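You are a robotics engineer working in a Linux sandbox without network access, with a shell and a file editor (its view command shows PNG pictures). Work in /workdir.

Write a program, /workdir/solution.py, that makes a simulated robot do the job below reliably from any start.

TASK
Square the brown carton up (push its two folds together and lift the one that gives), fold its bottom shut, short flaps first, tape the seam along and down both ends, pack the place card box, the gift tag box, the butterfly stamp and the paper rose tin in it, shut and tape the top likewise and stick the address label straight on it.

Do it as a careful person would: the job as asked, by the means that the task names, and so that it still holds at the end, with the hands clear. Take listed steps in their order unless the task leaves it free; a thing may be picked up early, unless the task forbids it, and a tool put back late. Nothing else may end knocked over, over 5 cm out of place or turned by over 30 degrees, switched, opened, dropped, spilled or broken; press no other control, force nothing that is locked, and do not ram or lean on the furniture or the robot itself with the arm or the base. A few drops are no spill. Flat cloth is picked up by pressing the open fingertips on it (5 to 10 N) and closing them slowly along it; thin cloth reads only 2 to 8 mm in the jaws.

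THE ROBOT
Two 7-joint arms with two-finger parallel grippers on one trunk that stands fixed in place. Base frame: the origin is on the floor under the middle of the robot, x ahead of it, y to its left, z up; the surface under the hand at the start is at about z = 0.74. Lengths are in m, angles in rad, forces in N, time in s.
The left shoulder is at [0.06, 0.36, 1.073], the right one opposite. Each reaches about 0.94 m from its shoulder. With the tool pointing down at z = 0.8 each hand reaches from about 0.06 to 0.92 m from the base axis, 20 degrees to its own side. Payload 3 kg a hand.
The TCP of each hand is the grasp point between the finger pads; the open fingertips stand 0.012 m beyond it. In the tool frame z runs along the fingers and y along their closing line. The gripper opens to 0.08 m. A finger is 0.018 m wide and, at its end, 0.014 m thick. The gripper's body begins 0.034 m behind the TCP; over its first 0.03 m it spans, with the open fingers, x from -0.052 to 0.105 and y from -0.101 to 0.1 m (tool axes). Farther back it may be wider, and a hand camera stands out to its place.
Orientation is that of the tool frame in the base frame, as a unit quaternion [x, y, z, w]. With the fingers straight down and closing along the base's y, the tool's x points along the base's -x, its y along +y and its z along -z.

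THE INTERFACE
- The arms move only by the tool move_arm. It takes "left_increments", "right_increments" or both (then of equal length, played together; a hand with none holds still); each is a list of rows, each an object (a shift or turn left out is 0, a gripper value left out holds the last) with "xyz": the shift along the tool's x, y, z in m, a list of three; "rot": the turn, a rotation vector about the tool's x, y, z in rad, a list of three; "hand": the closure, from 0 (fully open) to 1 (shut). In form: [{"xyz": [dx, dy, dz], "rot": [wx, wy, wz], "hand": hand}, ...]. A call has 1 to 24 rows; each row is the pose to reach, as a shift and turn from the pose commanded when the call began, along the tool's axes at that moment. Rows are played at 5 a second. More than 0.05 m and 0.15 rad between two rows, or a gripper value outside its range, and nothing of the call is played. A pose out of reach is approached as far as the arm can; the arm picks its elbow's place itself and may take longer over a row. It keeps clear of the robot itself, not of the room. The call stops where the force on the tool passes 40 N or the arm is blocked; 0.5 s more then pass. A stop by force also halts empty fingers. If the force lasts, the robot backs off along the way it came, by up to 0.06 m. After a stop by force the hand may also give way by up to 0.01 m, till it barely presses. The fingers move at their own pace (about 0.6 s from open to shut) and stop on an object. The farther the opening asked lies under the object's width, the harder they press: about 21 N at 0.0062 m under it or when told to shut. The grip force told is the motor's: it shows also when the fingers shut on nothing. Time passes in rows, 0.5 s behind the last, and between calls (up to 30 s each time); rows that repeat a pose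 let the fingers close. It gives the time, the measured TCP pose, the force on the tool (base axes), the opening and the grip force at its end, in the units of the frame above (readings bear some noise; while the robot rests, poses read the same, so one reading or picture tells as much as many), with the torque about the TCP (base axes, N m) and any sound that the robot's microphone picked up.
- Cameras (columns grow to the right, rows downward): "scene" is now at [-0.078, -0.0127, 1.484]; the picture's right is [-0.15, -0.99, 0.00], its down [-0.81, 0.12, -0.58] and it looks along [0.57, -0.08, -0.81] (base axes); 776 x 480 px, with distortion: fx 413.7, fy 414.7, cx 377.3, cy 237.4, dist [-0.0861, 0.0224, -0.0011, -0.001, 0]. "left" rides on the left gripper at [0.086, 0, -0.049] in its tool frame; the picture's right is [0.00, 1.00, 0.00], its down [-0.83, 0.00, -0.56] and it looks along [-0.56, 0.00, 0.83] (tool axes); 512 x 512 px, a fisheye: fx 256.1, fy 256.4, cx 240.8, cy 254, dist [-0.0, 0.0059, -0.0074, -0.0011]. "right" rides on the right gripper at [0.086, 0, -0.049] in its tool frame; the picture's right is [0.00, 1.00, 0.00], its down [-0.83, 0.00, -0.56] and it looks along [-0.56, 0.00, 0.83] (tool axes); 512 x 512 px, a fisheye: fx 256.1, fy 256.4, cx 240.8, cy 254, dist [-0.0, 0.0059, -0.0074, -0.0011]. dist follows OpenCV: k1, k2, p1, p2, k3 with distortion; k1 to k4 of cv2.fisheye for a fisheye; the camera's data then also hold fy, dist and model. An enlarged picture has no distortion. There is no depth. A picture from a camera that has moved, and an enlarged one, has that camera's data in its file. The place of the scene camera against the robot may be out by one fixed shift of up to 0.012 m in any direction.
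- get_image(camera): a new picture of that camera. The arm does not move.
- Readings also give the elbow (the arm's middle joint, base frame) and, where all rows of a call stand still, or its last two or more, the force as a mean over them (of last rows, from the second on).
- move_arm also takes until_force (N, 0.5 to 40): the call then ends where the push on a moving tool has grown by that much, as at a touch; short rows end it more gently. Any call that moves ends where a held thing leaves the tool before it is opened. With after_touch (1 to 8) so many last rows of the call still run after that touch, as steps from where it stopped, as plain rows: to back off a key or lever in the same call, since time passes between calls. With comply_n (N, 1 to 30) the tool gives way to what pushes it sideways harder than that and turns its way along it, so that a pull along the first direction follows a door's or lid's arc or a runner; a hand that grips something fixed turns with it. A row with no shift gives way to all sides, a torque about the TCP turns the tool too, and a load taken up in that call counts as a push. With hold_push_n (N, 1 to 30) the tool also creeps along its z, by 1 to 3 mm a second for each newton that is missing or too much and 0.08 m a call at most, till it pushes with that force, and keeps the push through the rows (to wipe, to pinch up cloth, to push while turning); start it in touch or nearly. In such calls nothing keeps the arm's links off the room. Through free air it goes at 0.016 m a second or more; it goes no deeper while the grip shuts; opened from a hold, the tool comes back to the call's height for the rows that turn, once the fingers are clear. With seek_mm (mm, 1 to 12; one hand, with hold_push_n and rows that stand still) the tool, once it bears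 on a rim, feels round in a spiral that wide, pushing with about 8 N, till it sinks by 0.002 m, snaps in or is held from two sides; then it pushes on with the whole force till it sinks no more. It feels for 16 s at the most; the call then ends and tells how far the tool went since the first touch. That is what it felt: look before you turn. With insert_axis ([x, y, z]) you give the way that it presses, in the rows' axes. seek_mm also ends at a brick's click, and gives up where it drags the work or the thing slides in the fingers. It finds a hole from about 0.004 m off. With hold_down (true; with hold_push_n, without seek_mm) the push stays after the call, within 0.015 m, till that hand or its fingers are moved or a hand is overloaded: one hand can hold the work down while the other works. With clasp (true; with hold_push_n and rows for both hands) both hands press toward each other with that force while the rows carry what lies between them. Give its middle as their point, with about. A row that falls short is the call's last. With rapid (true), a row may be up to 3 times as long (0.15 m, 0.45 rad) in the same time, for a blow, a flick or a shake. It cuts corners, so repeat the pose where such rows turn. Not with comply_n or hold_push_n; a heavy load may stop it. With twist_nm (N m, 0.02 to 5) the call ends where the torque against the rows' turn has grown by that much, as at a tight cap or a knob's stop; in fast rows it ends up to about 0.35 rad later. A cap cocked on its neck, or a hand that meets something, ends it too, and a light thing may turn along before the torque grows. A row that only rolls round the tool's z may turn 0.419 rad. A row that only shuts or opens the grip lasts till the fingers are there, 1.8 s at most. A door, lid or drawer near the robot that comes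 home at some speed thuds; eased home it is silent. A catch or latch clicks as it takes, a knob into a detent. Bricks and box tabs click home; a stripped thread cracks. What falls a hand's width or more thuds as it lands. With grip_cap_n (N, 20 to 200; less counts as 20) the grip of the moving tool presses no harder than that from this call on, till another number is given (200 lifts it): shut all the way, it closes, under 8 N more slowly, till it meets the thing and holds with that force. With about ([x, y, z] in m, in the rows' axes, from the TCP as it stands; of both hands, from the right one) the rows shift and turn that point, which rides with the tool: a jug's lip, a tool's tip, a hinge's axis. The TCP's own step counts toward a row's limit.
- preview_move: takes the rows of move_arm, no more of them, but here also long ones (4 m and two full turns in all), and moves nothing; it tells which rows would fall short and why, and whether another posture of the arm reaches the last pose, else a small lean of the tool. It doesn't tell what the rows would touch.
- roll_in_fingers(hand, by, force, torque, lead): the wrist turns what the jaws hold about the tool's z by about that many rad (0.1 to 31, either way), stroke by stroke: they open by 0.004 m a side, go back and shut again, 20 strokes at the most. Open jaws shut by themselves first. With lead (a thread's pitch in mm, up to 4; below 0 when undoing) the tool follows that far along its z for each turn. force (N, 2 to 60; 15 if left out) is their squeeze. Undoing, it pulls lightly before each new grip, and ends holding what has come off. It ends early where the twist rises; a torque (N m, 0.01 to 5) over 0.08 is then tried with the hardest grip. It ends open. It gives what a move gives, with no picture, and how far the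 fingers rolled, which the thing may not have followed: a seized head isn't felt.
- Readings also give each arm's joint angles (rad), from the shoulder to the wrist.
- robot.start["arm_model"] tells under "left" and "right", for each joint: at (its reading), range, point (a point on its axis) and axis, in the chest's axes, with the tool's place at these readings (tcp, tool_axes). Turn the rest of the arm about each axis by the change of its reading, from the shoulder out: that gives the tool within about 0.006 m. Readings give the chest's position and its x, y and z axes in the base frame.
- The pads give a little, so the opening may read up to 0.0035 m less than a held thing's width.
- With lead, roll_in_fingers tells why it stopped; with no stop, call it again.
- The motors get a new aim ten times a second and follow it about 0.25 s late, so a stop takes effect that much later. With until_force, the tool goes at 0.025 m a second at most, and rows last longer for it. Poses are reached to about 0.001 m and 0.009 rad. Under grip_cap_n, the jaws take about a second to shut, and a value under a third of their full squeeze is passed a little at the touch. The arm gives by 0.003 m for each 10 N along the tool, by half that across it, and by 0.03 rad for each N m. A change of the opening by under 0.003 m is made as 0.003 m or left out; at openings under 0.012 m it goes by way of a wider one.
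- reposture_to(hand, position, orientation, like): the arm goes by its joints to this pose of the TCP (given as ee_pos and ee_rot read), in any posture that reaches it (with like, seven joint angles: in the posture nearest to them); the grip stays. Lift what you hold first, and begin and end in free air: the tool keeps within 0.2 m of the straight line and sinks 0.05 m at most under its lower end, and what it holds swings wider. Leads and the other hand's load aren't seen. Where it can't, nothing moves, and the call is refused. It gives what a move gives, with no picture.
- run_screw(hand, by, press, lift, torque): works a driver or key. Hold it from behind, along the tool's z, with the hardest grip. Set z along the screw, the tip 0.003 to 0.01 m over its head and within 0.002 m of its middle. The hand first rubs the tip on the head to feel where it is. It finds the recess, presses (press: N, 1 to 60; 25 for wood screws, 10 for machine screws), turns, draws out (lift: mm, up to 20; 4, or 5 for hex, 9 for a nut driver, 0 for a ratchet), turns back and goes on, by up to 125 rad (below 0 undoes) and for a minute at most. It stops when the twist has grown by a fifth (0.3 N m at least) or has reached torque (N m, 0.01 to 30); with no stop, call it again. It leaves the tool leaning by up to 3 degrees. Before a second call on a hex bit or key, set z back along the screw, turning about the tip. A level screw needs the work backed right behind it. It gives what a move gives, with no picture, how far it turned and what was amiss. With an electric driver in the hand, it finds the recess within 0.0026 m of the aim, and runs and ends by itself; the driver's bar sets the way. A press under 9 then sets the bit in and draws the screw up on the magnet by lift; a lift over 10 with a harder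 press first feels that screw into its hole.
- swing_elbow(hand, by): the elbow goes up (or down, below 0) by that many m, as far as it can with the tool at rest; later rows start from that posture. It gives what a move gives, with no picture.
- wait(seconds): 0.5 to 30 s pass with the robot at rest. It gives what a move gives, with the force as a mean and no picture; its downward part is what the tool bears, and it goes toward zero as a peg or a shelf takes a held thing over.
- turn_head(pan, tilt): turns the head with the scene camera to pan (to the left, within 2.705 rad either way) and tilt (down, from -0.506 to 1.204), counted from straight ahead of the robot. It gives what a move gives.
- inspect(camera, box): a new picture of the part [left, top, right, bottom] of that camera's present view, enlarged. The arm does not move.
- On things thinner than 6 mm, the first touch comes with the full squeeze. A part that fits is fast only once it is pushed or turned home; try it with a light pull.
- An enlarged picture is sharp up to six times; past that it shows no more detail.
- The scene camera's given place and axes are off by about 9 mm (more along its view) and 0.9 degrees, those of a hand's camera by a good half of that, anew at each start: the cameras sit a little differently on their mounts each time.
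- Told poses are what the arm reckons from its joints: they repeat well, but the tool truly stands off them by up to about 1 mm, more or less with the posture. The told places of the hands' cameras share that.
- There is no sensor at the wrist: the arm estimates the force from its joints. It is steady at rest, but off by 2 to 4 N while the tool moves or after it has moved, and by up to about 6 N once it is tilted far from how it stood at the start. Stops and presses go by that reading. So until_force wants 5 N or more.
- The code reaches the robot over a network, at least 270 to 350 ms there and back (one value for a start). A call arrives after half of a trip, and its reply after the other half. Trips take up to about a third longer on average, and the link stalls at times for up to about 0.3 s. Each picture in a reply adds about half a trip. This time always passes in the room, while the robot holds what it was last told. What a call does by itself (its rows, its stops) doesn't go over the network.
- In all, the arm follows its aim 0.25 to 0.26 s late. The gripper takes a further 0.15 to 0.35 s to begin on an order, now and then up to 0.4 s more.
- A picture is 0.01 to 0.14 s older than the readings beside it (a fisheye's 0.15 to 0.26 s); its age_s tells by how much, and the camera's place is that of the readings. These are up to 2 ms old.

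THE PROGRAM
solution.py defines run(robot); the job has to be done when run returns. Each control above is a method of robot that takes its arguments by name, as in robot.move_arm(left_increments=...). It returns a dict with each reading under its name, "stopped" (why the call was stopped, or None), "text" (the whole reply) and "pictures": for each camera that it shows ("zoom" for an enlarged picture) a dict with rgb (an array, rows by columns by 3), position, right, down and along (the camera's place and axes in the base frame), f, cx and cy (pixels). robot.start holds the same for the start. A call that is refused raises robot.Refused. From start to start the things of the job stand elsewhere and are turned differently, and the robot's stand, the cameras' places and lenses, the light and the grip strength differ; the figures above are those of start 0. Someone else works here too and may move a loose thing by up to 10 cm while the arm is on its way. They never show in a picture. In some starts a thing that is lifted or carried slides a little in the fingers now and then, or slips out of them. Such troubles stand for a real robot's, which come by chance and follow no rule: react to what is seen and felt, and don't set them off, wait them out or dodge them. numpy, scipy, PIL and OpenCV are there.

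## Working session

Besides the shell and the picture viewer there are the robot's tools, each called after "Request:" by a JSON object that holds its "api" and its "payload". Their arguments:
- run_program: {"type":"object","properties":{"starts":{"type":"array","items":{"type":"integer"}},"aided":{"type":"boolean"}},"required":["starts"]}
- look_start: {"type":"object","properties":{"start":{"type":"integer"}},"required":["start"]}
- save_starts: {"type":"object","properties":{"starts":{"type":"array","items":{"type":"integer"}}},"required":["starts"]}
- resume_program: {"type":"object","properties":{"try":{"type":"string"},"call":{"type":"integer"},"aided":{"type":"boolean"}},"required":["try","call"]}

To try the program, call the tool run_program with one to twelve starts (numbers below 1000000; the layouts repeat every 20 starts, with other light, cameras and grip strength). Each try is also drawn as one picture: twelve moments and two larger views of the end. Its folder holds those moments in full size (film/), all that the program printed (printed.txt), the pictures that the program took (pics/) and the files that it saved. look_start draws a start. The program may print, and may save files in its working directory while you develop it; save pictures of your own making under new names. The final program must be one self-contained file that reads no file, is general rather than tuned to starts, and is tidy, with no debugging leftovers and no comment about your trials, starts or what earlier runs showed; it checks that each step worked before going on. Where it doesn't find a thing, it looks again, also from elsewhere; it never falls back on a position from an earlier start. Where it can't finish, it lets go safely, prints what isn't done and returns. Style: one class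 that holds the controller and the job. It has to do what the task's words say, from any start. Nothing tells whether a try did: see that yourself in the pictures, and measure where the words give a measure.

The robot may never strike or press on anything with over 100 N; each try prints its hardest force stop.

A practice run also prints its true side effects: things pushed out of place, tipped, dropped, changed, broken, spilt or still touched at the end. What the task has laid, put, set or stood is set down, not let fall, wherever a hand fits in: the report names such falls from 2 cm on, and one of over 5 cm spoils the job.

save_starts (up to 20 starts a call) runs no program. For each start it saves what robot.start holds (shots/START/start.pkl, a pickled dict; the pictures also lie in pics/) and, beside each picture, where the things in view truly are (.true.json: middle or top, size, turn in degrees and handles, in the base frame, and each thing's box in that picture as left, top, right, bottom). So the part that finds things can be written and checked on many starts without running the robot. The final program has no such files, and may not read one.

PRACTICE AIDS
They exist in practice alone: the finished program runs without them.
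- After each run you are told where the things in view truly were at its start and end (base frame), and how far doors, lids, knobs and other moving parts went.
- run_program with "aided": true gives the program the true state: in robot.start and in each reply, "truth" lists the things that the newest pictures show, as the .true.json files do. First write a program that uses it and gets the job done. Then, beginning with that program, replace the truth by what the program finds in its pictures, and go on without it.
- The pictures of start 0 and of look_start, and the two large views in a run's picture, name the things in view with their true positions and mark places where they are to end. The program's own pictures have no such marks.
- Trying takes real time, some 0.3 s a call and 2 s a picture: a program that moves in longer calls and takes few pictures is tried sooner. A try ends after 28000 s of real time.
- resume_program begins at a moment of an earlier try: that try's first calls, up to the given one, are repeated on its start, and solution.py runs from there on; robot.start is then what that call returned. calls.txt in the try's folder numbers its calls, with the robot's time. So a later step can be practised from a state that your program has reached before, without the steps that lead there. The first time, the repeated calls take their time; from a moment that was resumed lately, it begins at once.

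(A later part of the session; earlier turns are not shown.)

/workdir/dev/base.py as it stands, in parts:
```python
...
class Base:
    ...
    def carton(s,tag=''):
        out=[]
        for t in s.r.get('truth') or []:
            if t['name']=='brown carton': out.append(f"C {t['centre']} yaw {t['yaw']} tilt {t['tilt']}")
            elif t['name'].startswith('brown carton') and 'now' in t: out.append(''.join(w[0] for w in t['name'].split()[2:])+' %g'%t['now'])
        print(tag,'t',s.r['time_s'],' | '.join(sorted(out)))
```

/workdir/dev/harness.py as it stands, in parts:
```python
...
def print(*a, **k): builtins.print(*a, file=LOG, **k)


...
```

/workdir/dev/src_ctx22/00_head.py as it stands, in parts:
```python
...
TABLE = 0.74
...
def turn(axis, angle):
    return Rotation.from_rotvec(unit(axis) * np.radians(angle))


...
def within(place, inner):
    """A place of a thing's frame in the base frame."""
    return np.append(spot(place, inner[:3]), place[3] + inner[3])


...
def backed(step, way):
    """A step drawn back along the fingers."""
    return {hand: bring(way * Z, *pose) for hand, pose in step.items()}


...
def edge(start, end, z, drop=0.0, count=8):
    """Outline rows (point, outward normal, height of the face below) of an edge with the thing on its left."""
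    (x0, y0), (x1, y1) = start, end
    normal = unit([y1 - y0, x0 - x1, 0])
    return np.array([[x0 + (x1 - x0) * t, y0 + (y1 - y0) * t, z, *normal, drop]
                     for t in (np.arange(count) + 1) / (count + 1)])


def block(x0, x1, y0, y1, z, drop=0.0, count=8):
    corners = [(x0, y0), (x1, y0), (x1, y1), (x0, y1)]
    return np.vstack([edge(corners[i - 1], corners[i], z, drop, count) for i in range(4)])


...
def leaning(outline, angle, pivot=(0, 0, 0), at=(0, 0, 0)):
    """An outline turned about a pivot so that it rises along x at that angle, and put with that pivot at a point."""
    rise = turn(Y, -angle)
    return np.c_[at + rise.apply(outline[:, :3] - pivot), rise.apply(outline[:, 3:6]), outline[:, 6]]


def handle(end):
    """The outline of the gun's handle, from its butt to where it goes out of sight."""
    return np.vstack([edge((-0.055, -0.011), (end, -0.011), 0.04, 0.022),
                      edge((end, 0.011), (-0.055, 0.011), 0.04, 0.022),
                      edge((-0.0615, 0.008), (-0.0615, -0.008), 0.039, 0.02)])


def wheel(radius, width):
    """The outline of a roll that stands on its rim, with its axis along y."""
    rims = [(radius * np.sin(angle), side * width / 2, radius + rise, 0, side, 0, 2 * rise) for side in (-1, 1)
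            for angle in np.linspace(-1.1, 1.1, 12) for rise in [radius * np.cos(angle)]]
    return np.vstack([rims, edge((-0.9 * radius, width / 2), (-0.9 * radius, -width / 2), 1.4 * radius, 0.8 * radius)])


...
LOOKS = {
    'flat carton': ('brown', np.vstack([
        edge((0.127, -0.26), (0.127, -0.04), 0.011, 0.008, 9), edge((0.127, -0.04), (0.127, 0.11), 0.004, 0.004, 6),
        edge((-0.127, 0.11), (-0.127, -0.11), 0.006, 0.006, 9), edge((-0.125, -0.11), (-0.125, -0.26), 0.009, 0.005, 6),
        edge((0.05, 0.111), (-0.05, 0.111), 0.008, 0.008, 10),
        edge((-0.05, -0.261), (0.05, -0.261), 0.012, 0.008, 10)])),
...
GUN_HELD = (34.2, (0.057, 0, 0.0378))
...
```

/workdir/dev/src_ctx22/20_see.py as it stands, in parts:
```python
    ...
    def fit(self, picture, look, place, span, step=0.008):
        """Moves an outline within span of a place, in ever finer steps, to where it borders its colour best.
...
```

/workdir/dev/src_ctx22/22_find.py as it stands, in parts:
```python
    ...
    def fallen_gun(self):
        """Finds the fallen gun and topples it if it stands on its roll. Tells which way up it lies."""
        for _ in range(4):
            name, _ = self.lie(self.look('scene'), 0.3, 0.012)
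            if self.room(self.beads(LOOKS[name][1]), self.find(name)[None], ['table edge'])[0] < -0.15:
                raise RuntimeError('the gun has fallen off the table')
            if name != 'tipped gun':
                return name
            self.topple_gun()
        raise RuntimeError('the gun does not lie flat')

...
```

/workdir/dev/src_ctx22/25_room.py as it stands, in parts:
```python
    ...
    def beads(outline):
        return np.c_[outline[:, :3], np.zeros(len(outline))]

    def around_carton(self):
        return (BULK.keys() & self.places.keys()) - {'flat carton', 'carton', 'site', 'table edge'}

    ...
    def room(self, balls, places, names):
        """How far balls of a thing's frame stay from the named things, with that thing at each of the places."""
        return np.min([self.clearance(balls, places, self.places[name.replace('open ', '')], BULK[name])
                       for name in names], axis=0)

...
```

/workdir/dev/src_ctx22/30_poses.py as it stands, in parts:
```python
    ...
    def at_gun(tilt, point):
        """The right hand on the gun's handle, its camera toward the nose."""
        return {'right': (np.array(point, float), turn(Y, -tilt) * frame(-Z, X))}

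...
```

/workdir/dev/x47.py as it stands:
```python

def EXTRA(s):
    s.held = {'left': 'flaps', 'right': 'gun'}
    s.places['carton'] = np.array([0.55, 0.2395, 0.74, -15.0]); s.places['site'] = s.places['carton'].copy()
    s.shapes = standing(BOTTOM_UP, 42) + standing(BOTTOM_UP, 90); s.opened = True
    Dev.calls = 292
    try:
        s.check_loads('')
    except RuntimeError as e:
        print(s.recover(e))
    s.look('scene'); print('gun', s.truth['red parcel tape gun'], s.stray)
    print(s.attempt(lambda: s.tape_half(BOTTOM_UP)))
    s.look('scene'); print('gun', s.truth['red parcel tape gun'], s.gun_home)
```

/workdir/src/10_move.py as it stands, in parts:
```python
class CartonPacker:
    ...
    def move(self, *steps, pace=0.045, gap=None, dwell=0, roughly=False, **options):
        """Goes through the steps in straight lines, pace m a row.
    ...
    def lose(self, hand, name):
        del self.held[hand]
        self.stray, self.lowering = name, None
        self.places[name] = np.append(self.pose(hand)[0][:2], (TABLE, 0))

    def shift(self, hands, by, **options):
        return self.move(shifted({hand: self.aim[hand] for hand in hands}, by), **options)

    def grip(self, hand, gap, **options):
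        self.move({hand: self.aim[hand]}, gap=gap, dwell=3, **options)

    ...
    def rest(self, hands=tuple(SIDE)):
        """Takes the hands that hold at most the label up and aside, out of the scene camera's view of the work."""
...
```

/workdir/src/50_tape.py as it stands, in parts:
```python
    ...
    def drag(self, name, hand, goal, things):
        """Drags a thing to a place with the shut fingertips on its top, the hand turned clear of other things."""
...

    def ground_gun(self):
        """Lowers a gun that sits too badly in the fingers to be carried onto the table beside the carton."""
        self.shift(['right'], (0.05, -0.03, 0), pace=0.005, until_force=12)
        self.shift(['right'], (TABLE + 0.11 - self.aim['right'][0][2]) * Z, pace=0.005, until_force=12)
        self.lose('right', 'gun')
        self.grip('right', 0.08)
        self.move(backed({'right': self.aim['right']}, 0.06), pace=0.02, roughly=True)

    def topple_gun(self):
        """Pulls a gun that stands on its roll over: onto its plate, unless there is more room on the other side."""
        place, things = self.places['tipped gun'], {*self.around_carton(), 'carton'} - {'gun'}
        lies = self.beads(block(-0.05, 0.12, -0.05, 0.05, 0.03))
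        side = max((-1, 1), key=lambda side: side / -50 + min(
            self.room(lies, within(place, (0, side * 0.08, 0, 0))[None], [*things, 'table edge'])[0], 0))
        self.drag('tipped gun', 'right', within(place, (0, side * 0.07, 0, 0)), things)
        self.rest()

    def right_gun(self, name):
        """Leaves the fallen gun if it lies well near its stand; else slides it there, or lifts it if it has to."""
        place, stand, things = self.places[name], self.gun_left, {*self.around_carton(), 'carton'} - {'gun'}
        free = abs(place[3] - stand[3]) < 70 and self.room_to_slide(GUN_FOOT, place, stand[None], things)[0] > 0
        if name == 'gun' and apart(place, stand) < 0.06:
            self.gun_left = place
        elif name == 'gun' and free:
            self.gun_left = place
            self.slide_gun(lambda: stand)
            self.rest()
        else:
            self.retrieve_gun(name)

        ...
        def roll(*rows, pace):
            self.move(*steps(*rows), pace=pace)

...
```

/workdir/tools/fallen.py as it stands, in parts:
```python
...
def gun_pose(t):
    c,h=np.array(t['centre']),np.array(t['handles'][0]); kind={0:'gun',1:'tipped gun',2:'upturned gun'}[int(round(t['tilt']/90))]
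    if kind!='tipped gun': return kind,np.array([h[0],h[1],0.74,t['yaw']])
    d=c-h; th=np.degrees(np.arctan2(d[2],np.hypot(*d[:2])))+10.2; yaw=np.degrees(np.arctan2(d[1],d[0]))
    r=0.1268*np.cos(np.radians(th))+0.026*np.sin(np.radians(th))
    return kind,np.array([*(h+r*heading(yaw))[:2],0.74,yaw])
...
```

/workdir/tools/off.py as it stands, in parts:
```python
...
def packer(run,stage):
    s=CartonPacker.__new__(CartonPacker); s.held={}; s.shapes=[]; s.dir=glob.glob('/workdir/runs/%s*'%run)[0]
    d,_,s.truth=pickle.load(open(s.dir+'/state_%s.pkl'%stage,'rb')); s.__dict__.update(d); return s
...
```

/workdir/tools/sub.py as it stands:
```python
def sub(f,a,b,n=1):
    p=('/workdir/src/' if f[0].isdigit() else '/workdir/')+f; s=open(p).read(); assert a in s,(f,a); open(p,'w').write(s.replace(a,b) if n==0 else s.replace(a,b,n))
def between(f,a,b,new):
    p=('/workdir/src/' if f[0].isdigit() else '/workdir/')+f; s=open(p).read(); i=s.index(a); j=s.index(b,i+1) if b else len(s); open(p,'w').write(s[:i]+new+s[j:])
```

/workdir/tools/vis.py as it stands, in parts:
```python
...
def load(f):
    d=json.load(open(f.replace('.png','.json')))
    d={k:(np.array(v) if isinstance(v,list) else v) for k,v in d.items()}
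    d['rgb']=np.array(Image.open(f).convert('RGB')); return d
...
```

View /tmp/m.png

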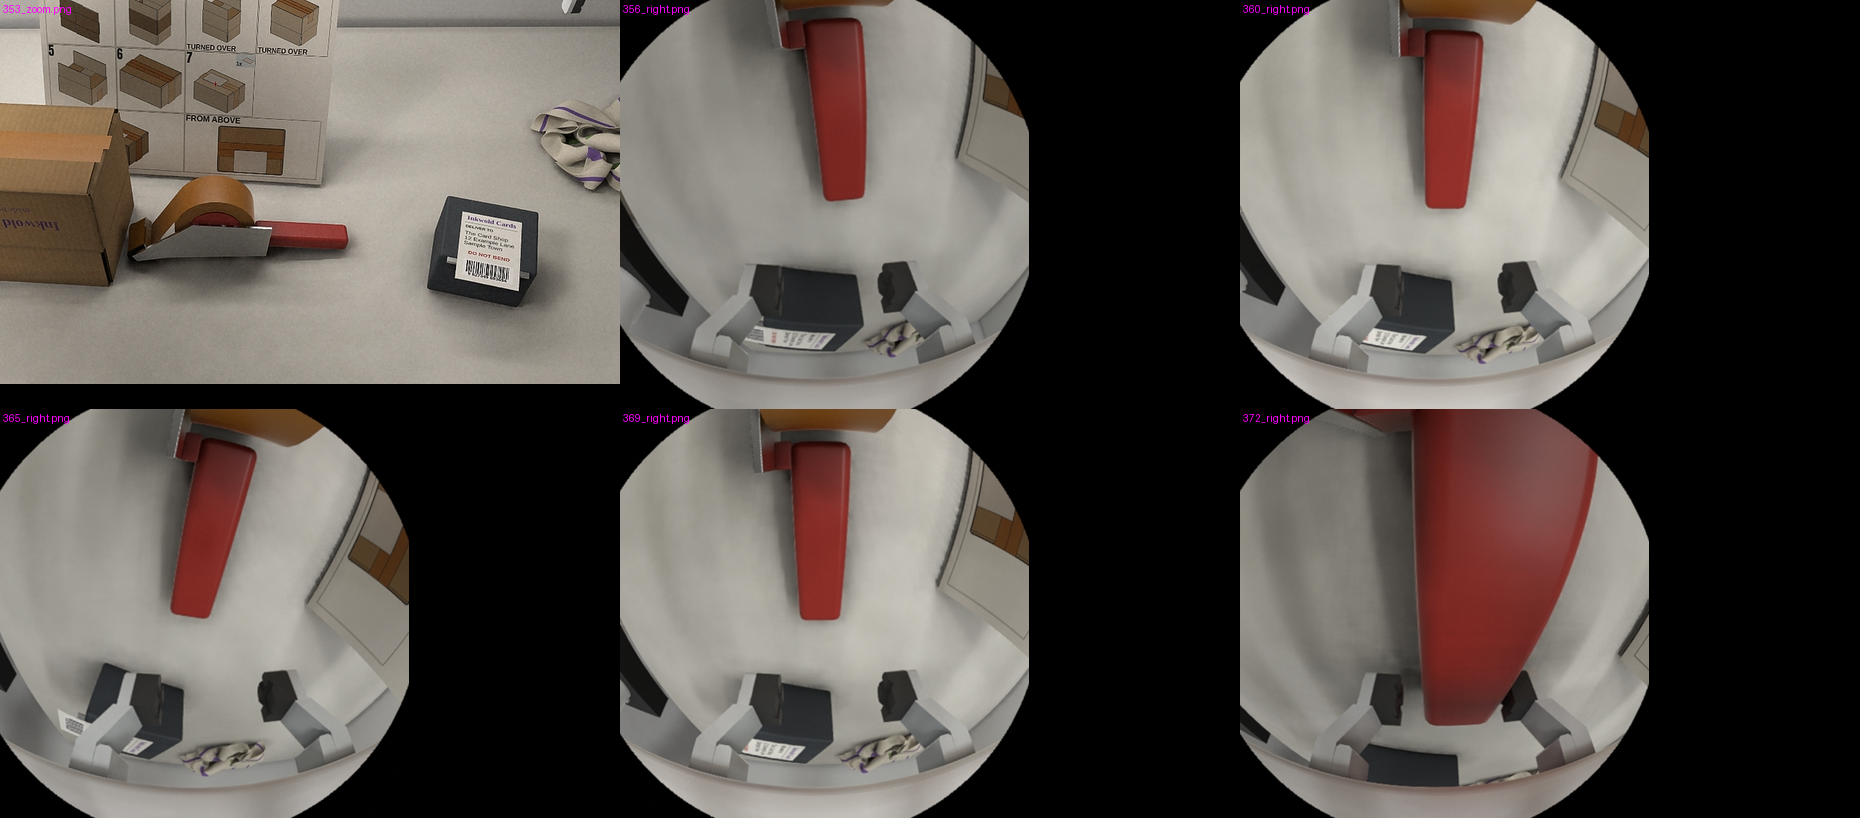

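```bash
cd /workdir; grep -n "def handle" -A14 src/00_head.py; grep -n "def leaning" -A8 src/00_head.py; sed -n 186,226p src/00_head.py; sed -n 250,290p src/00_head.py; sed -n 55,84p src/22_find.py; grep -n "tipped" src/*.py | cut -c1-150
```

```text
173:def handle(end):
174-    """The outline of the gun's handle, from its butt to where it goes out of sight."""
175-    return np.vstack([edge((-0.055, -0.011), (end, -0.011), 0.04, 0.022),
176-                      edge((end, 0.011), (-0.055, 0.011), 0.04, 0.022),
177-                      edge((-0.0615, 0.008), (-0.0615, -0.008), 0.039, 0.02)])
178-
179-
180-def wheel(radius, width):
181-    """The outline of a roll that stands on its rim, with its axis along y."""
182-    rims = [(radius * np.sin(angle), side * width / 2, radius + rise, 0, side, 0, 2 * rise) for side in (-1, 1)
183-            for angle in np.linspace(-1.1, 1.1, 12) for rise in [radius * np.cos(angle)]]
184-    return np.vstack([rims, edge((-0.9 * radius, width / 2), (-0.9 * radius, -width / 2), 1.4 * radius, 0.8 * radius)])
185-
186-
187-# What is looked for: its colour and its outline in its own frame, and perhaps those of a second part.
167:def leaning(outline, angle, pivot=(0, 0, 0), at=(0, 0, 0)):
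168-    """An outline turned about a pivot so that it rises along x at that angle, and put with that pivot at a point."""
169-    rise = turn(Y, -angle)
170-    return np.c_[at + rise.apply(outline[:, :3] - pivot), rise.apply(outline[:, 3:6]), outline[:, 6]]
171-
172-
173-def handle(end):
174-    """The outline of the gun's handle, from its butt to where it goes out of sight."""
175-    return np.vstack([edge((-0.055, -0.011), (end, -0.011), 0.04, 0.022),

# What is looked for: its colour and its outline in its own frame, and perhaps those of a second part.
LOOKS = {
    'flat carton': ('brown', np.vstack([
        edge((0.127, -0.26), (0.127, -0.04), 0.011, 0.008, 9), edge((0.127, -0.04), (0.127, 0.11), 0.004, 0.004, 6),
        edge((-0.127, 0.11), (-0.127, -0.11), 0.006, 0.006, 9), edge((-0.125, -0.11), (-0.125, -0.26), 0.009, 0.005, 6),
        edge((0.05, 0.111), (-0.05, 0.111), 0.008, 0.008, 10),
        edge((-0.05, -0.261), (0.05, -0.261), 0.012, 0.008, 10)])),
    'gun': ('red', np.vstack([handle(0.07), disc(0.1268, 0.026, 0.036, 0.054)])),
    'upturned gun': ('red', leaning(handle(0.06), 2.7, (0, 0, 0.029), (0, 0, 0.029 - DROOP)),
                     'brown', disc(0.1268, -0.026, 0.052, 0.055, 0.052, count=48)[28:45]),
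    'tipped gun': ('red', leaning(np.vstack([edge((-0.055, -0.0175), (0.065, -0.0175), 0.009, 0.018, 16),
                                             edge((0.065, 0.0175), (-0.055, 0.0175), 0.009, 0.018, 16)]),
                                  23, (0.1268, 0, -0.026), (0, 0, 0.052)), 'brown', wheel(0.052, 0.05)),
    'label': ('light', np.vstack([
        edge((-0.025, -0.038), (0.057, -0.038), 0.075), edge((0.057, -0.038), (0.057, 0.038), 0.075),
        edge((0.057, 0.038), (-0.025, 0.038), 0.075)])),
    'laid label': ('light', block(-0.057, 0.057, -0.038, 0.038, FEEDER)),
    'feeder': ('dark', block(-0.039, 0.079, -0.06, 0.06, 0.075, 0.075)),
    'board': ('dark', block(-0.095, 0.095, -0.13, 0.13, 0.006, 0.006)),
    'table edge': ('light', edge((0, 0.4), (0, -0.4), 0, count=40)),
    'wall': ('dark', edge((0.4, 0), (-0.25, 0), 0, count=50)),
    'leaflet': ('brown', leaning(np.vstack([
        disc(0.049, 0.104, 0.04, 0, count=12), block(0.006, 0.079, -0.146, -0.049, 0, count=3)]
        + [disc(0.138, y, 0.036, 0, count=10) for y in (0.15, 0.05, -0.05)]), 67)),
    'place card box': ('purple', block(-0.05, 0.05, -0.0275, 0.0275, 0.032, 0.032)),
    'gift tag box': ('green', block(-0.0425, 0.0425, -0.025, 0.025, 0.028, 0.028)),
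    'butterfly stamp': ('brown red', block(-0.025, 0.025, -0.025, 0.025, 0.026, 0.022)),
    'paper rose tin': ('pink', disc(0, 0, 0.026, 0.032, 0.032)),
    'finger pads': ('dark', np.vstack([
        edge((0.0063, 0.041), (0.0063, 0.051), 0.0123, count=5),
        edge((-0.0055, 0.04), (0.0063, 0.04), 0.0123, count=5),
        edge((0.0063, -0.051), (0.0063, -0.041), 0.0123, count=5),
        edge((0.0063, -0.04), (-0.0055, -0.04), 0.0123, count=5)])),
}
# By how much each may be turned from where it is expected, and the least share of its outline that has to show.
SEARCH = {'flat carton': (40, 0.3), 'carton': (30, 0.38), 'gun': (35, 0.45), 'upturned gun': (35, 0.35),
          'tipped gun': (35, 0.4),
          'label': (15, 0.6), 'laid label': (30, 0.4), 'feeder': (45, 0.35), 'board': (90, 0.35),
          'table edge': (15, 0.4), 'leaflet': (25, 0.15), 'place card box': (90, 0.35), 'gift tag box': (90, 0.22),
          'butterfly stamp': (45, 0.4), 'paper rose tin': (0, 0.35)}
GUN_HELD = (34.2, (0.057, 0, 0.0378))
GUN_SPAN = 0.31  # how far from its shoulder the wrist has to be for that
HANDLE = 0.022
HANG = 40  # how far from plumb the pads' friction holds a gun that hangs by its butt
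ROLLER, NOSE, BUTT = np.array([(0.2357, -0.0314, 0.029), (0.247, 0, 0), (-0.045, 0, 0.029)])
# The label's place in the carton's frame: along the seam, in the middle of the front flap, by then the far one.
LABEL_PLACE = np.array([0.038, 0, UPRIGHT + LID - FEEDER, 90])

# The joint angles at rest, from the shoulder out, and the leeway at a limit over which its strain falls to a third.
AT_REST = (-1.58, 0.59, 1.7, 2.04, -0.62, 1.26, 0.37)
LEEWAY = 0.1

# The room that things take, as blocks (x from, x to, y from, y to, height) in their own frames.
BULK = {
    'gun': [(-0.063, 0.08, -0.012, 0.012, 0.044), (0.075, 0.179, 0.004, 0.048, 0.058),
            (0.09, 0.164, -0.012, 0.064, 0.058), (0.105, 0.149, -0.026, 0.078, 0.058),
            (0.16, 0.247, -0.044, 0.0, 0.056)],
    'flat carton': [(-0.127, 0.127, -0.26, 0.11, 0.012)],
    'carton': [(-FLANK, FLANK, -END, END, 0.22)],
    'open carton': [(-0.13, 0.13, -0.108, 0.108, 0.157), (-FLANK, FLANK, -0.117, 0.117, 0.177)],
    'site': [(-x, x, -y, y, 0) for x, y in ((0.137, 0.05), (0.1, 0.1), (0.05, 0.137))],
    'feeder': [(-0.057, 0.079, -0.06, 0.06, 0.077)],
    'board': [(-0.095, 0.095, -0.13, 0.13, 0.006)],
    'table edge': [(-1, 0, -1, 1, 0)],
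    'leaflet': [(0.014 * k, 0.2, -0.21, 0.21, 0.033 * (k + 1)) for k in range(8)],
    **{name: [(-a / 2, a / 2, -b / 2, b / 2, c)] for name, (a, b, c) in GOODS.items()},
}
GUN_FOOT = np.vstack([block(*part[:4], 0, count=3) for part in BULK['gun']])
UNDERFOOT = np.array([(0, 0, -0.01, 0)])  # a point below a thing's middle, which lies inside whatever it stands on
# What may have to be dragged: the outline on which it slides, the point that is pressed, and blocks that rise above it.
DRAGGED = {'gun': (GUN_FOOT, (0.12, 0, 0.058)), 'upturned gun': (GUN_FOOT[:, :3] * (1, -1, 1), (0.12, 0, 0.058)),
           'tipped gun': (block(-0.05, 0.11, -0.028, 0.028, 0), (0, 0, 0.104), (0.045, 0.11, -0.12, 0.12, 0.175)),
           **{name: (outline[:, :3] * (1, 1, 0), outline[:, :3].mean(0))
              for name, (_, outline, *_) in LOOKS.items() if name.endswith(tuple(GOODS))}}
# The hand and the wrist as balls (x, y, z, radius) in the tool frame.
HAND = np.array([(0, y, 0, 0.012) for y in (-0.025, 0.025)]
                + [(0, y, z, 0.026) for y in (-0.08, -0.04, 0, 0.04, 0.08) for z in (-0.057, -0.084)]
                + [(-0.036, 0, -0.055, 0.018), (0.09, 0, -0.065, 0.023)]
                + [(0, y, -0.128, 0.028) for y in (-0.075, -0.05, 0.05, 0.075)]
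                + [(0, 0, -z, 0.045) for z in (0.13, 0.17, 0.21, 0.25)])


    def view(self, hand, name):
        """The step from which a hand's camera looks down on a thing."""
        middle = spot(self.places[name], LOOKS[name][1][:, :3].mean(0) if name in LOOKS else (0, 0, 0))
        return {hand: (np.array([max(middle[0] + 0.03, 0.42), middle[1], 0.94 if name in LOOKS else 1.1]), DOWN)}

    def find(self, name):
        """Finds a thing with the scene camera, and failing that with the hands drawn aside or from above."""
        if self.see(name, self.look('scene', self.places[name])):
            return self.places[name]
        self.rest()
        if not self.see(name, self.look('scene'), 0.2):
            hand = 'left' if self.places[name][1] > 0.05 else 'right'
            self.move(shifted(self.view(hand, name), 0.12 * Z))
            shows = self.see(name, self.look(hand), 0.2)
            self.rest()
            if not shows:
                raise RuntimeError(f'the {name} is not to be seen')
        return self.places[name]

    def lie(self, picture, reach, step):
        """Finds the stray thing within reach, on the table or on the board. Tells which look fits, and how well."""
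        fits = {name: self.fit(picture, LOOKS[name], self.places[self.stray],
                               (reach, reach, 0, 180 if self.stray == 'gun' else turned), step)
                for name, (turned, _) in SEARCH.items() if name.endswith(self.stray)}
        name = max(fits, key=lambda name: fits[name][1] + 0.15 * (name == 'gun'))  # its whole hub shows only then
        place = self.places[name] = self.places[self.stray] = fits[name][0]
        place[2] = TABLE + BULK['board'][0][4] * (self.on_board(place[None])[0] > 0)
        return name, fits[name][1]

src/00_head.py:197:    'tipped gun': ('red', leaning(np.vstack([edge((-0.055, -0.0175), (0.065, -0.0175), 0.009, 0.018, 16),
src/00_head.py:223:          'tipped gun': (35, 0.4),
src/00_head.py:235:LOOKS.update({f'tipped {name}': (LOOKS[name][0], block(-a / 2, a / 2, -c / 2, c / 2, 0.94 * b, 0.9 * b))
src/00_head.py:237:SEARCH.update({f'tipped {name}': (90, 0.22) for name in GOODS})
src/00_head.py:281:           'tipped gun': (block(-0.05, 0.11, -0.028, 0.028, 0), (0, 0, 0.104), (0.045, 0.11, -0.12, 0.12, 0.175)),
src/22_find.py:91:            if name != 'tipped gun':
src/50_tape.py:144:        place, things = self.places['tipped gun'], {*self.around_carton(), 'carton'} - {'gun'}
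src/50_tape.py:148:        self.drag('tipped gun', 'right', within(place, (0, side * 0.07, 0, 0)), things)
```

```bash
cd /workdir; ls runs/*/look_fallen_gun_*.pkl | wc -l; ls runs/*/look_fallen_gun_*.pkl | tr '\n' ' '; ls tools; grep -l "fallen" tools/*.py dev/*.py; grep -n "def edge" -A12 src/00_head.py
```

```text
33
runs/114_start241/look_fallen_gun_116.pkl runs/114_start241/look_fallen_gun_125.pkl runs/114_start241/look_fallen_gun_134.pkl runs/114_start241/look_fallen_gun_143.pkl runs/114_start241/look_fallen_gun_157.pkl runs/114_start241/look_fallen_gun_166.pkl runs/114_start241/look_fallen_gun_175.pkl runs/114_start241/look_fallen_gun_184.pkl runs/114_start241/look_fallen_gun_198.pkl runs/114_start241/look_fallen_gun_207.pkl runs/114_start241/look_fallen_gun_216.pkl runs/114_start241/look_fallen_gun_225.pkl runs/115_start241/look_fallen_gun_116.pkl runs/115_start241/look_fallen_gun_132.pkl runs/116_start252/look_fallen_gun_127.pkl runs/116_start252/look_fallen_gun_139.pkl runs/116_start252/look_fallen_gun_151.pkl runs/116_start252/look_fallen_gun_163.pkl runs/116_start252/look_fallen_gun_180.pkl runs/116_start252/look_fallen_gun_192.pkl runs/116_start252/look_fallen_gun_204.pkl runs/116_start252/look_fallen_gun_216.pkl runs/116_start252/look_fallen_gun_233.pkl runs/116_start252/look_fallen_gun_245.pkl runs/116_start252/look_fallen_gun_257.pkl runs/116_start252/look_fallen_gun_269.pkl runs/117_start252/look_fallen_gun_127.pkl runs/117_start252/look_fallen_gun_136.pkl runs/117_start252/look_fallen_gun_151.pkl runs/118_start256/look_fallen_gun_174.pkl runs/141_start312/look_fallen_gun_304.pkl runs/141_start312/look_fallen_gun_337.pkl runs/141_start312/look_fallen_gun_370.pkl aik.py
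b.sh
brief.sh
build.py
calls.py
cmp.py
dur.py
fallen.py
j2.py
j3.py
j4.py
jl.py
jv.py
kin.py
ksim.py
last.sh
lay.py
lay2.py
layouts.pkl
lee.py
lee2.py
lie.py
lim.py
mont.py
off.py
out.sh
p1.py
p10.py
p11.py
p12.py
p13.py
p14.py
p15.py
p16.py
p17.py
p18.py
p19.py
p2.py
p20.py
p21.py
p3.py
p4.py
p5.py
p6.py
p7.py
p8.py
p9.py
sheet.py
so.py
sq.py
sub.py
v1.py
v2.py
v3.py
v4.py
v5.py
v6.py
v7.py
vis.py
tools/fallen.py
tools/lie.py
dev/final_a.py
dev/final_b.py
dev/final_c.py
dev/final_d.py
dev/harness.py
dev/x41.py
130:def edge(start, end, z, drop=0.0, count=8):
131-    """Outline rows (point, outward normal, height of the face below) of an edge with the thing on its left."""
132-    (x0, y0), (x1, y1) = start, end
133-    normal = unit([y1 - y0, x0 - x1, 0])
134-    return np.array([[x0 + (x1 - x0) * t, y0 + (y1 - y0) * t, z, *normal, drop]
135-                     for t in (np.arange(count) + 1) / (count + 1)])
136-
137-
138-def block(x0, x1, y0, y1, z, drop=0.0, count=8):
139-    corners = [(x0, y0), (x1, y0), (x1, y1), (x0, y1)]
140-    return np.vstack([edge(corners[i - 1], corners[i], z, drop, count) for i in range(4)])
141-
142-
```

```bash
cd /workdir; cat tools/fallen.py; cat tools/lie.py | head -40; cat dev/x41.py; cat tools/sub.py
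```

```text
exec(open('/workdir/tools/off.py').read())
import os
def gun_pose(t):
    c,h=np.array(t['centre']),np.array(t['handles'][0]); kind={0:'gun',1:'tipped gun',2:'upturned gun'}[int(round(t['tilt']/90))]
    if kind!='tipped gun': return kind,np.array([h[0],h[1],0.74,t['yaw']])
    d=c-h; th=np.degrees(np.arctan2(d[2],np.hypot(*d[:2])))+10.2; yaw=np.degrees(np.arctan2(d[1],d[0]))
    r=0.1268*np.cos(np.radians(th))+0.026*np.sin(np.radians(th))
    return kind,np.array([*(h+r*heading(yaw))[:2],0.74,yaw])
if __name__=='__main__':
    out=[]
    for f in sorted(glob.glob('/workdir/runs/*/look_*.pkl')):
        if int(f.split('/')[3][:3])<78 or not any(k in f for k in ('find_stray','sight','grasp_','look_find_')): continue
        try: p,places,truth,*_=pickle.load(open(f,'rb'))
        except Exception: continue
        t=truth.get('red parcel tape gun')
        if not t or 'handles' not in t: continue
        if t.get('tilt',0)>45 and t['centre'][2]<0.8 and t['centre'][2]>0.75: out.append((f,gun_pose(t),p.get('model'),t['tilt'],np.round(t['centre'],3)))
    pickle.dump([o[0] for o in out],open('/tmp/fallen.pkl','wb'))
    import collections
    print(len(out)); g=collections.defaultdict(list)
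    for f,(k,pl),m,tilt,c in out: g[(f.split('/')[3],k,tuple(np.round(pl[[0,1]],2)),round(pl[3]/10)*10)].append(os.path.basename(f)[5:-4])
    for k,v in g.items(): print(k[0],k[1],[float(x) for x in k[2]],k[3],len(v),v[:2])
__name__='x'; exec(open('/workdir/tools/fallen.py').read())
s=packer('112_start256','d1'); ims=[]; seen=set()
for f in sorted(glob.glob('/workdir/runs/*/look_find_stray*.pkl')):
    if int(f.split('/')[3][:3])<78: continue
    p,places,truth,*_=pickle.load(open(f,'rb')); t=truth.get('red parcel tape gun')
    if not t or 'tilt' not in t or not 0.75<t['centre'][2]<0.8 or p.get('model')=='fisheye' or 'gun' not in places: continue
    k,pl=gun_pose(t); key=(f.split('/')[3].split('_')[1],k,tuple(np.round(pl[:2],2)))
    if key in seen or (k=='gun' and (places['gun'][3]!=0 or len(sys.argv)<2)): continue
    seen.add(key); s.places=dict(places); s.stray='gun'
    if 0 and np.linalg.norm(places['gun'][:2]-pl[:2])>0.3: print('far',places['gun'],pl)
    fits={n:s.fit(p,LOOKS[n],places['gun'],(0.3,0.3,0,180),0.012) for n in ('gun','upturned gun','tipped gun')}
    e=fits[k][0]-pl; e[3]=wrap(e[3])
    print(f.split('/')[3],k,t['tilt'],'OK ' if max(fits,key=lambda n:fits[n][1])==k else 'BAD',[round(float(v[1]),2) for v in fits.values()],np.round(e[[0,1,3]]*(1e3,1e3,1)))
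    if k!='gun':
        im=cv2.resize(p['rgb'],None,fx=3,fy=3,interpolation=cv2.INTER_CUBIC); o=np.vstack(LOOKS[k][1::2]); q=spot(fits[k][0],o[:,:3]); nrm=turn(Z,fits[k][0][3]).apply(o[:,3:6])
        q[:,2]-=o[:,6]*(((p['position']-q)[:,:2]*nrm[:,:2]).sum(1)>0)
        for c,r in s.project(p,q).T*3+1: cv2.circle(im,(int(c),int(r)),1,(0,255,0),-1)
        c,r=(s.project(p,np.array(t['centre']))*3).astype(int); ims.append(np.pad(im,((300,300),(300,300),(0,0)))[r+90:r+510,c+110:c+490])
save(ims,4)

def EXTRA(s):
    rng = np.random.default_rng(int(abs(s.places['gun'][0]) * 1e6))
    def tell(tag):
        s.look('scene'); t = s.truth['red parcel tape gun']
        print(tag, '#%d' % Dev.calls, np.round(t['centre'], 3), 'h', np.round(t['handles'][0], 3), 'yaw', t['yaw'], 'tilt', t['tilt'], t['foot_top_z'])
    fallen = s.fallen_gun; right = s.right_gun; topple = s.topple_gun
    def r2(name): print('RIGHT', name, s.places[name], s.err(name)); right(name)
    def t2(): print('TOPPLE', s.places['tipped gun']); topple()
    s.right_gun, s.topple_gun = r2, t2
    for n in range(4):
        s.hold_shut(BOTTOM_UP)
        goal = placed(s.places['carton'], s.with_roller(0.17, BOTTOM_UP + LID + 0.08, 45))
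        step = s.at_gun(*GUN_HELD)
        for _ in range(6):
            s.slide_gun(lambda: s.gun_stand([step], 'site', 'carton'))
            if s.grasp_gun(step, [s.over_gun(s.places['gun'], goal), goal]): break
        s.held['right'], s.gun_left = 'gun', s.places['gun']
        try:
            s.shift(['right'], 0.04 * Z, pace=0.008)
            rows = rows_through({'right': s.aim['right']}, [s.over_gun(s.places['gun'], goal), goal])
            k = rng.integers(len(rows) // 2, len(rows) - 1)
            inc = s.increments(['right'], rows[:k + 3])
            for r in inc['right_increments'][max(k - 2, 0):]: r['hand'] = 0.62
            s.call('move_arm', **inc); s.aim['right'] = s.pose('right')
            print('DROP', n, 'row', k, 'of', len(rows), s.aim['right'][0])
            s.grip('right', 0)
            s.call('wait', seconds=1); s.grip('right', 0)
        except RuntimeError as e:
            s.recover(e)
        s.dump('d%d' % n)
        ok = s.attempt(lambda: None)
        tell('AFTER %s' % ok)
        if not ok or s.truth['red parcel tape gun']['tilt'] > 5: break
        s.rest()
def sub(f,a,b,n=1):
    p=('/workdir/src/' if f[0].isdigit() else '/workdir/')+f; s=open(p).read(); assert a in s,(f,a); open(p,'w').write(s.replace(a,b) if n==0 else s.replace(a,b,n))
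def between(f,a,b,new):
    p=('/workdir/src/' if f[0].isdigit() else '/workdir/')+f; s=open(p).read(); i=s.index(a); j=s.index(b,i+1) if b else len(s); open(p,'w').write(s[:i]+new+s[j:])
```

```bash
cd /workdir; python3 - <<'E'
exec(open('/workdir/tools/sub.py').read())
sub('00_head.py','''# What is looked for: its colour''','''def on_edge(angle, side, height):
    """The look of the gun when it stands on edge, its roll's axle at a height and above (1) or below (-1) the handle."""
    outline = np.vstack([edge((-0.055, -0.0175), (0.065, -0.0175), 0.009, 0.018, 16),
                         edge((0.065, 0.0175), (-0.055, 0.0175), 0.009, 0.018, 16)])
    return ('red', leaning(outline, angle, (0.1268, 0, side * 0.026), (0, 0, height)),
            'brown', leaning(wheel(0.052, 0.05), 0, (0, 0, 0.052), (0, 0, height)))


# What is looked for: its colour''')
between('00_head.py',"    'tipped gun': ('red', leaning(np.vstack(","    'label': ('light'","""    'tipped gun': on_edge(23, -1, 0.052),
    'propped gun': on_edge(6, 1, 0.058),
""")
sub('00_head.py',"          'tipped gun': (35, 0.4),\n","          'tipped gun': (35, 0.4), 'propped gun': (35, 0.4),\n")
sub('00_head.py',"""(0.045, 0.11, -0.12, 0.12, 0.175)),
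""","""(0.045, 0.11, -0.12, 0.12, 0.175)),
           'propped gun': (block(-0.19, 0.12, -0.028, 0.028, 0), (0, 0, 0.11)),
""")
sub('22_find.py',"""            if name != 'tipped gun':
                return name
            self.topple_gun()""","""            if name in ('gun', 'upturned gun'):
                return name
            self.topple_gun(name)""")
sub('22_find.py',"topples it if it stands on its roll.","topples it if it stands on edge.")
between('50_tape.py',"    def topple_gun(self):","    def right_gun(",'''    def topple_gun(self, name):
        """Pulls a gun that stands on edge over: onto its plate, unless there is more room on the other side."""
        place, things = self.places[name], {*self.around_carton(), 'carton'} - {'gun'}
        lies, plate = self.beads(block(-0.05, 0.12, -0.05, 0.05, 0.03)), -1 if name == 'tipped gun' else 1
        side = max((-1, 1), key=lambda side: side * plate / 50 + min(
            self.room(lies, within(place, (0, side * 0.08, 0, 0))[None], [*things, 'table edge'])[0], 0))
        self.drag(name, 'right', within(place, (0, side * 0.07, 0, 0)), things)
        self.rest()

''')
E
python3 tools/build.py final; cat tools/off.py
cat > tools/lie2.py <<'E'
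__name__='x'; exec(open('/workdir/tools/fallen.py').read())
s=packer('112_start256','d1'); seen=set(); names=('gun','upturned gun','tipped gun','propped gun')
for f in sorted(glob.glob('/workdir/runs/*/look_find_stray*.pkl')+glob.glob('/workdir/runs/*/look_fallen_gun*.pkl')):
    if int(f.split('/')[3][:3])<78: continue
    p,places,truth,*_=pickle.load(open(f,'rb')); t=truth.get('red parcel tape gun')
    if not t or 'tilt' not in t or p.get('model')=='fisheye' or 'gun' not in places: continue
    if not 0.75<t['centre'][2]<0.8 and '141_' not in f: continue
    k,pl=gun_pose(t); key=(f.split('/')[3].split('_')[1],k,tuple(np.round(pl[:2],2)))
    if key in seen or (k=='gun' and places['gun'][3]!=0): continue
    seen.add(key); s.places=dict(places); s.stray='gun'
    fits={n:s.fit(p,LOOKS[n],places['gun'],(0.3,0.3,0,180),0.012) for n in names}
    b=max(fits,key=lambda n:fits[n][1]+0.15*(n=='gun'))
    print(f.split('/')[3],k,t['tilt'],'OK ' if b==k else 'BAD '+b,[round(float(v[1]),2) for v in fits.values()],np.round(fits[b][0],3) if b!=k else '',flush=True)
E
timeout 550 python3 tools/lie2.py
```

```text
import sys,glob,json,pickle,time
from PIL import Image
exec(''.join(open(f).read() for f in sorted(glob.glob('/workdir/src/*.py'))))
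np.set_printoptions(precision=3,suppress=True,linewidth=200)
def packer(run,stage):
    s=CartonPacker.__new__(CartonPacker); s.held={}; s.shapes=[]; s.dir=glob.glob('/workdir/runs/%s*'%run)[0]
    d,_,s.truth=pickle.load(open(s.dir+'/state_%s.pkl'%stage,'rb')); s.__dict__.update(d); return s
def picture(s,name,camera='scene',attitude=None):
    f=glob.glob(s.dir+'/pics/%s*.png'%name)[0]; p=json.load(open(f[:-4]+'.json')); p={k:np.array(v) if isinstance(v,list) else v for k,v in p.items()}
    p['rgb']=np.array(Image.open(f).convert('RGB')); shift,spin=s.mounts[camera]
    if camera!='scene':
        M=np.c_[p['right'],p['down'],p['along']]@np.linalg.inv(np.array([[0,1,0],[-.83,0,-.56],[-.56,0,.83]]).T); shift=M@shift; p['attitude']=Rotation.from_matrix(M)
    p['position']=p['position']+shift; p.update({a:spin.apply(p[a]) for a in AXES}); p['white']=s.whites[camera]; return p
def draw(s,p,pts,im=None,col=(0,255,0)):
    im=p['rgb'].copy() if im is None else im
    for c,r in s.project(p,pts).T: cv2.circle(im,(int(round(c)),int(round(r))),1,col,-1)
    return im
def save(ims,cols=2,sc=1):
    ims=[cv2.resize(i,None,fx=sc,fy=sc,interpolation=cv2.INTER_AREA) for i in ims]; h=max(i.shape[0] for i in ims); w=max(i.shape[1] for i in ims)
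    M=np.zeros((h*-(-len(ims)//cols),w*cols,3),np.uint8)
    for k,i in enumerate(ims): M[k//cols*h:k//cols*h+i.shape[0],k%cols*w:k%cols*w+i.shape[1]]=i
    Image.fromarray(M).save('/tmp/m.png')
def fk(arms,h,q):
    arm=arms[h]; spin,shift,pts=np.eye(3),np.array([0,0,1.073]),[]
    for point,axis,a in zip(arm['point'],arm['axis'],np.array(q)-arm['at']):
        pts.append(shift+spin@point); spin=spin@Rotation.from_rotvec(a*unit(axis)).as_matrix(); shift=pts[-1]-spin@point
    return shift+spin@arm['tcp'],Rotation.from_matrix(spin@np.transpose(arm['tool_axes'])),np.array(pts)
079_start24 gun 0 OK  [0.78, 0.6, 0.53, 0.36] 
079_start30 upturned gun 176 OK  [0.45, 0.83, 0.31, 0.26] 
080_start31 gun 0 OK  [0.78, 0.43, 0.36, 0.35] 
080_start33 gun 0 OK  [0.82, 0.55, 0.56, 0.39] 
081_start42 upturned gun 174 OK  [0.45, 0.78, 0.25, 0.25] 
083_start99 gun 0 OK  [0.79, 0.53, 0.37, 0.36] 
084_start42 gun 0 BAD upturned gun [0.48, 0.82, 0.26, 0.26] [ 0.299 -0.081  0.74   0.598]
090_start30 gun 0 OK  [0.53, 0.34, 0.44, 0.44] 
091_start100 tipped gun 90 OK  [0.39, 0.47, 0.72, 0.64] 
093_start124 gun 0 OK  [0.76, 0.57, 0.46, 0.31] 
096_start160 gun 0 OK  [0.81, 0.53, 0.37, 0.38] 
096_start161 gun 0 OK  [0.75, 0.54, 0.35, 0.34] 
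096_start161 gun 0 OK  [0.77, 0.49, 0.37, 0.36] 
096_start161 gun 0 OK  [0.77, 0.46, 0.38, 0.37] 
096_start162 gun 0 OK  [0.74, 0.49, 0.37, 0.3] 
096_start163 upturned gun 176 OK  [0.39, 0.79, 0.44, 0.39] 
096_start163 gun 0 OK  [0.76, 0.58, 0.52, 0.36] 
096_start164 gun 7 BAD upturned gun [0.07, 0.25, 0.19, 0.19] [ 0.541 -0.069  0.74  27.885]
096_start165 gun 0 OK  [0.75, 0.6, 0.47, 0.36] 
096_start165 gun 0 OK  [0.71, 0.58, 0.43, 0.36] 
096_start167 gun 0 OK  [0.7, 0.6, 0.76, 0.42] 
099_start219 gun 0 OK  [0.76, 0.52, 0.38, 0.36] 
107_start216 gun 0 BAD upturned gun [0.07, 0.31, 0.19, 0.19] [ 0.435  0.109  0.74  31.835]
110_start241 gun 0 OK  [0.75, 0.56, 0.39, 0.34] 
110_start249 gun 0 OK  [0.76, 0.63, 0.64, 0.4] 
111_start258 gun 0 OK  [0.79, 0.61, 0.58, 0.4] 
112_start241 tipped gun 90 OK  [0.33, 0.43, 0.75, 0.74] 
112_start245 gun 0 OK  [0.72, 0.5, 0.34, 0.32] 
112_start245 gun 0 OK  [0.75, 0.64, 0.58, 0.35] 
112_start245 gun 0 OK  [0.71, 0.54, 0.39, 0.3] 
112_start245 gun 0 OK  [0.72, 0.53, 0.39, 0.35] 
112_start245 tipped gun 90 BAD propped gun [0.3, 0.42, 0.78, 0.79] [ 0.345 -0.122  0.74  -5.373]
112_start250 gun 0 OK  [0.79, 0.53, 0.36, 0.35] 
112_start250 gun 0 OK  [0.77, 0.47, 0.44, 0.31] 
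112_start252 tipped gun 90 OK  [0.27, 0.32, 0.59, 0.5] 
112_start256 upturned gun 180 OK  [0.27, 0.8, 0.4, 0.26] 
141_start312 tipped gun 90 BAD upturned gun [0.49, 0.71, 0.44, 0.55] [ 0.543 -0.086  0.74  85.212]
141_start312 tipped gun 90 BAD upturned gun [0.47, 0.73, 0.45, 0.56] [ 0.54  -0.086  0.74  84.593]
```

```bash
cd /workdir; cp dev/src_ctx22/00_head.py src/00_head.py; cp dev/src_ctx22/22_find.py src/22_find.py; python3 - <<'E'
exec(open('/workdir/tools/sub.py').read())
old=open('/workdir/dev/src_ctx22/50_tape.py').read()
t=old[old.index("    def topple_gun(self):"):old.index("    def right_gun(")]
between('50_tape.py',"    def topple_gun(self, name):","    def right_gun(",t)
between('50_tape.py',"    def ground_gun(self):","    def topple_gun(",'''    def ground_gun(self):
        """Lowers a gun that sits too badly in the fingers to be carried, and lays it on its plate beside the carton."""
        _, flat = self.at_gun(*GUN_HELD)['right']
        yaw = np.degrees(np.arctan2(*(self.aim['right'][1] * flat.inv()).apply(X)[1::-1]))
        self.shift(['right'], (0.05, -0.03, 0), pace=0.005, until_force=12)
        self.shift(['right'], (TABLE + 0.11 - self.aim['right'][0][2]) * Z, pace=0.005, until_force=12)
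        self.move({'right': (self.aim['right'][0], turn(Z, yaw) * flat)}, until_force=12, roughly=True)
        self.lose('right', 'gun')
        self.grip('right', 0.08)
        self.move(backed({'right': self.aim['right']}, 0.06), pace=0.02, roughly=True)

''')
E
diff -r src dev/src_ctx22 | grep -c '^[<>]'; python3 tools/build.py 1 1 -r 140_start312 -s 1 -x dev/x47.py -v ground_gun
```

```text
55
resume 140_start312 call 20
```

Request:
{"api": "resume_program", "payload": {"try": "135_start312", "call": 292, "aided": true}}

```text
start 312: the program ran to its end; ended at 1013 s after 132 calls; force stops 0; side effects: none; picture: runs/142_start312/film.png
truly, at the start (base frame, m): brown carton middle [0.487, 0.25, 0.742], turned -83.0 degrees; place card box middle [0.551, 0.504, 0.762], turned 99.0 degrees; brown carton inside top [0.443, 0.245, 0.818], turned -83.0 degrees; gift tag box middle [0.534, 0.597, 0.76], turned 99.0 degrees; butterfly stamp middle [0.681, 0.524, 0.759], turned 104.0 degrees; paper rose tin middle [0.667, 0.617, 0.762], turned 99.0 degrees; address label middle [0.476, -0.317, 0.815], turned -105.0 degrees; brown carton back bottom flap middle [0.416, 0.091, 0.751], turned to 0.0 degrees (shut 90.0, open 0.0); order board middle [0.605, 0.56, 0.743], turned 99.0 degrees; brown carton back wall middle [0.505, 0.101, 0.751], turned to 178.0 degrees (shut 90.0, open 0.0); red parcel tape gun middle [0.477, -0.132, 0.769], turned 10.0 degrees; brown carton left wall middle [0.483, 0.285, 0.748], turned to 2.0 degrees (shut 90.0, open 0.0); brown carton left bottom flap middle [0.399, 0.275, 0.748], turned to 0.0 degrees (shut 90.0, open 0.0); brown carton back top flap middle [0.593, 0.111, 0.751], turned to 0.0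 degrees (shut 90.0, open 0.0); brown carton left top flap middle [0.568, 0.295, 0.748], turned to 0.0 degrees (shut 90.0, open 0.0); brown carton front bottom flap middle [0.399, 0.24, 0.742], turned to 0.0 degrees (shut 90.0, open 0.0)
truly, at the end (base frame, m): brown carton middle [0.623, 0.239, 0.866], turned 80.0 degrees; place card box middle [0.551, 0.504, 0.762], turned 99.0 degrees; brown carton inside top [0.547, 0.253, 0.911], turned 80.0 degrees; gift tag box middle [0.534, 0.597, 0.76], turned 99.0 degrees; butterfly stamp middle [0.681, 0.524, 0.759], turned 104.0 degrees; paper rose tin middle [0.667, 0.617, 0.762], turned 99.0 degrees; address label middle [0.476, -0.317, 0.815], turned -105.0 degrees; brown carton right bottom flap middle [0.559, 0.329, 0.912], turned to 92.0 degrees (shut 90.0, open 0.0); brown carton right wall middle [0.567, 0.366, 0.866], turned to 87.4 degrees (shut 90.0, open 0.0); brown carton front bottom flap middle [0.585, 0.246, 0.917], turned to 90.3 degrees (shut 90.0, open 0.0); brown carton back bottom flap middle [0.51, 0.266, 0.917], turned to 90.3 degrees (shut 90.0, open 0.0); brown carton back wall middle [0.473, 0.273, 0.866], turned to 92.6 degrees (shut 90.0, open 0.0); brown carton left bottom flap middle [0.536, 0.183, 0.913], turned to 90.0 degrees (shut 90.0, open 0.0); brown carton right top flap middle [0.567, 0.366, 0.782], turned to 0.0 degrees (shut 90.0, open 0.0); label feeder middle [0.502, -0.323, 0.777], turned -105.0 degrees; brown carton left wall middle [0.528, 0.146, 0.866], turned to 87.4 degrees (shut 90.0, open 0.0)
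truly, parts that move: brown carton back bottom flap turns from 90 (shut) to 0 (open) degrees: 0 at the start, 0 to 90.3 on the way, 90.3 at the end; brown carton back wall turns from 90 (shut) to 0 (open) degrees: 178 at the start, 92.6 to 178 on the way, 92.6 at the end; brown carton left wall turns from 90 (shut) to 0 (open) degrees: 2 at the start, 2 to 87.5 on the way, 87.4 at the end; brown carton left bottom flap turns from 90 (shut) to 0 (open) degrees: 0 at the start, 0 to 90.2 on the way, 90 at the end; brown carton back top flap turns from 90 (shut) to 0 (open) degrees: 0 at the start, -0.4 to 0.5 on the way, -0.1 at the end; brown carton left top flap turns from 90 (shut) to 0 (open) degrees: 0 at the start, 0 to 1.5 on the way, 1.4 at the end; brown carton front bottom flap turns from 90 (shut) to 0 (open) degrees: 0 at the start, 0 to 90.3 on the way, 90.3 at the end; brown carton right bottom flap turns from 90 (shut) to 0 (open) degrees: 92.2 at the start, 92 to 92.2 on the way, 92 at the end
```

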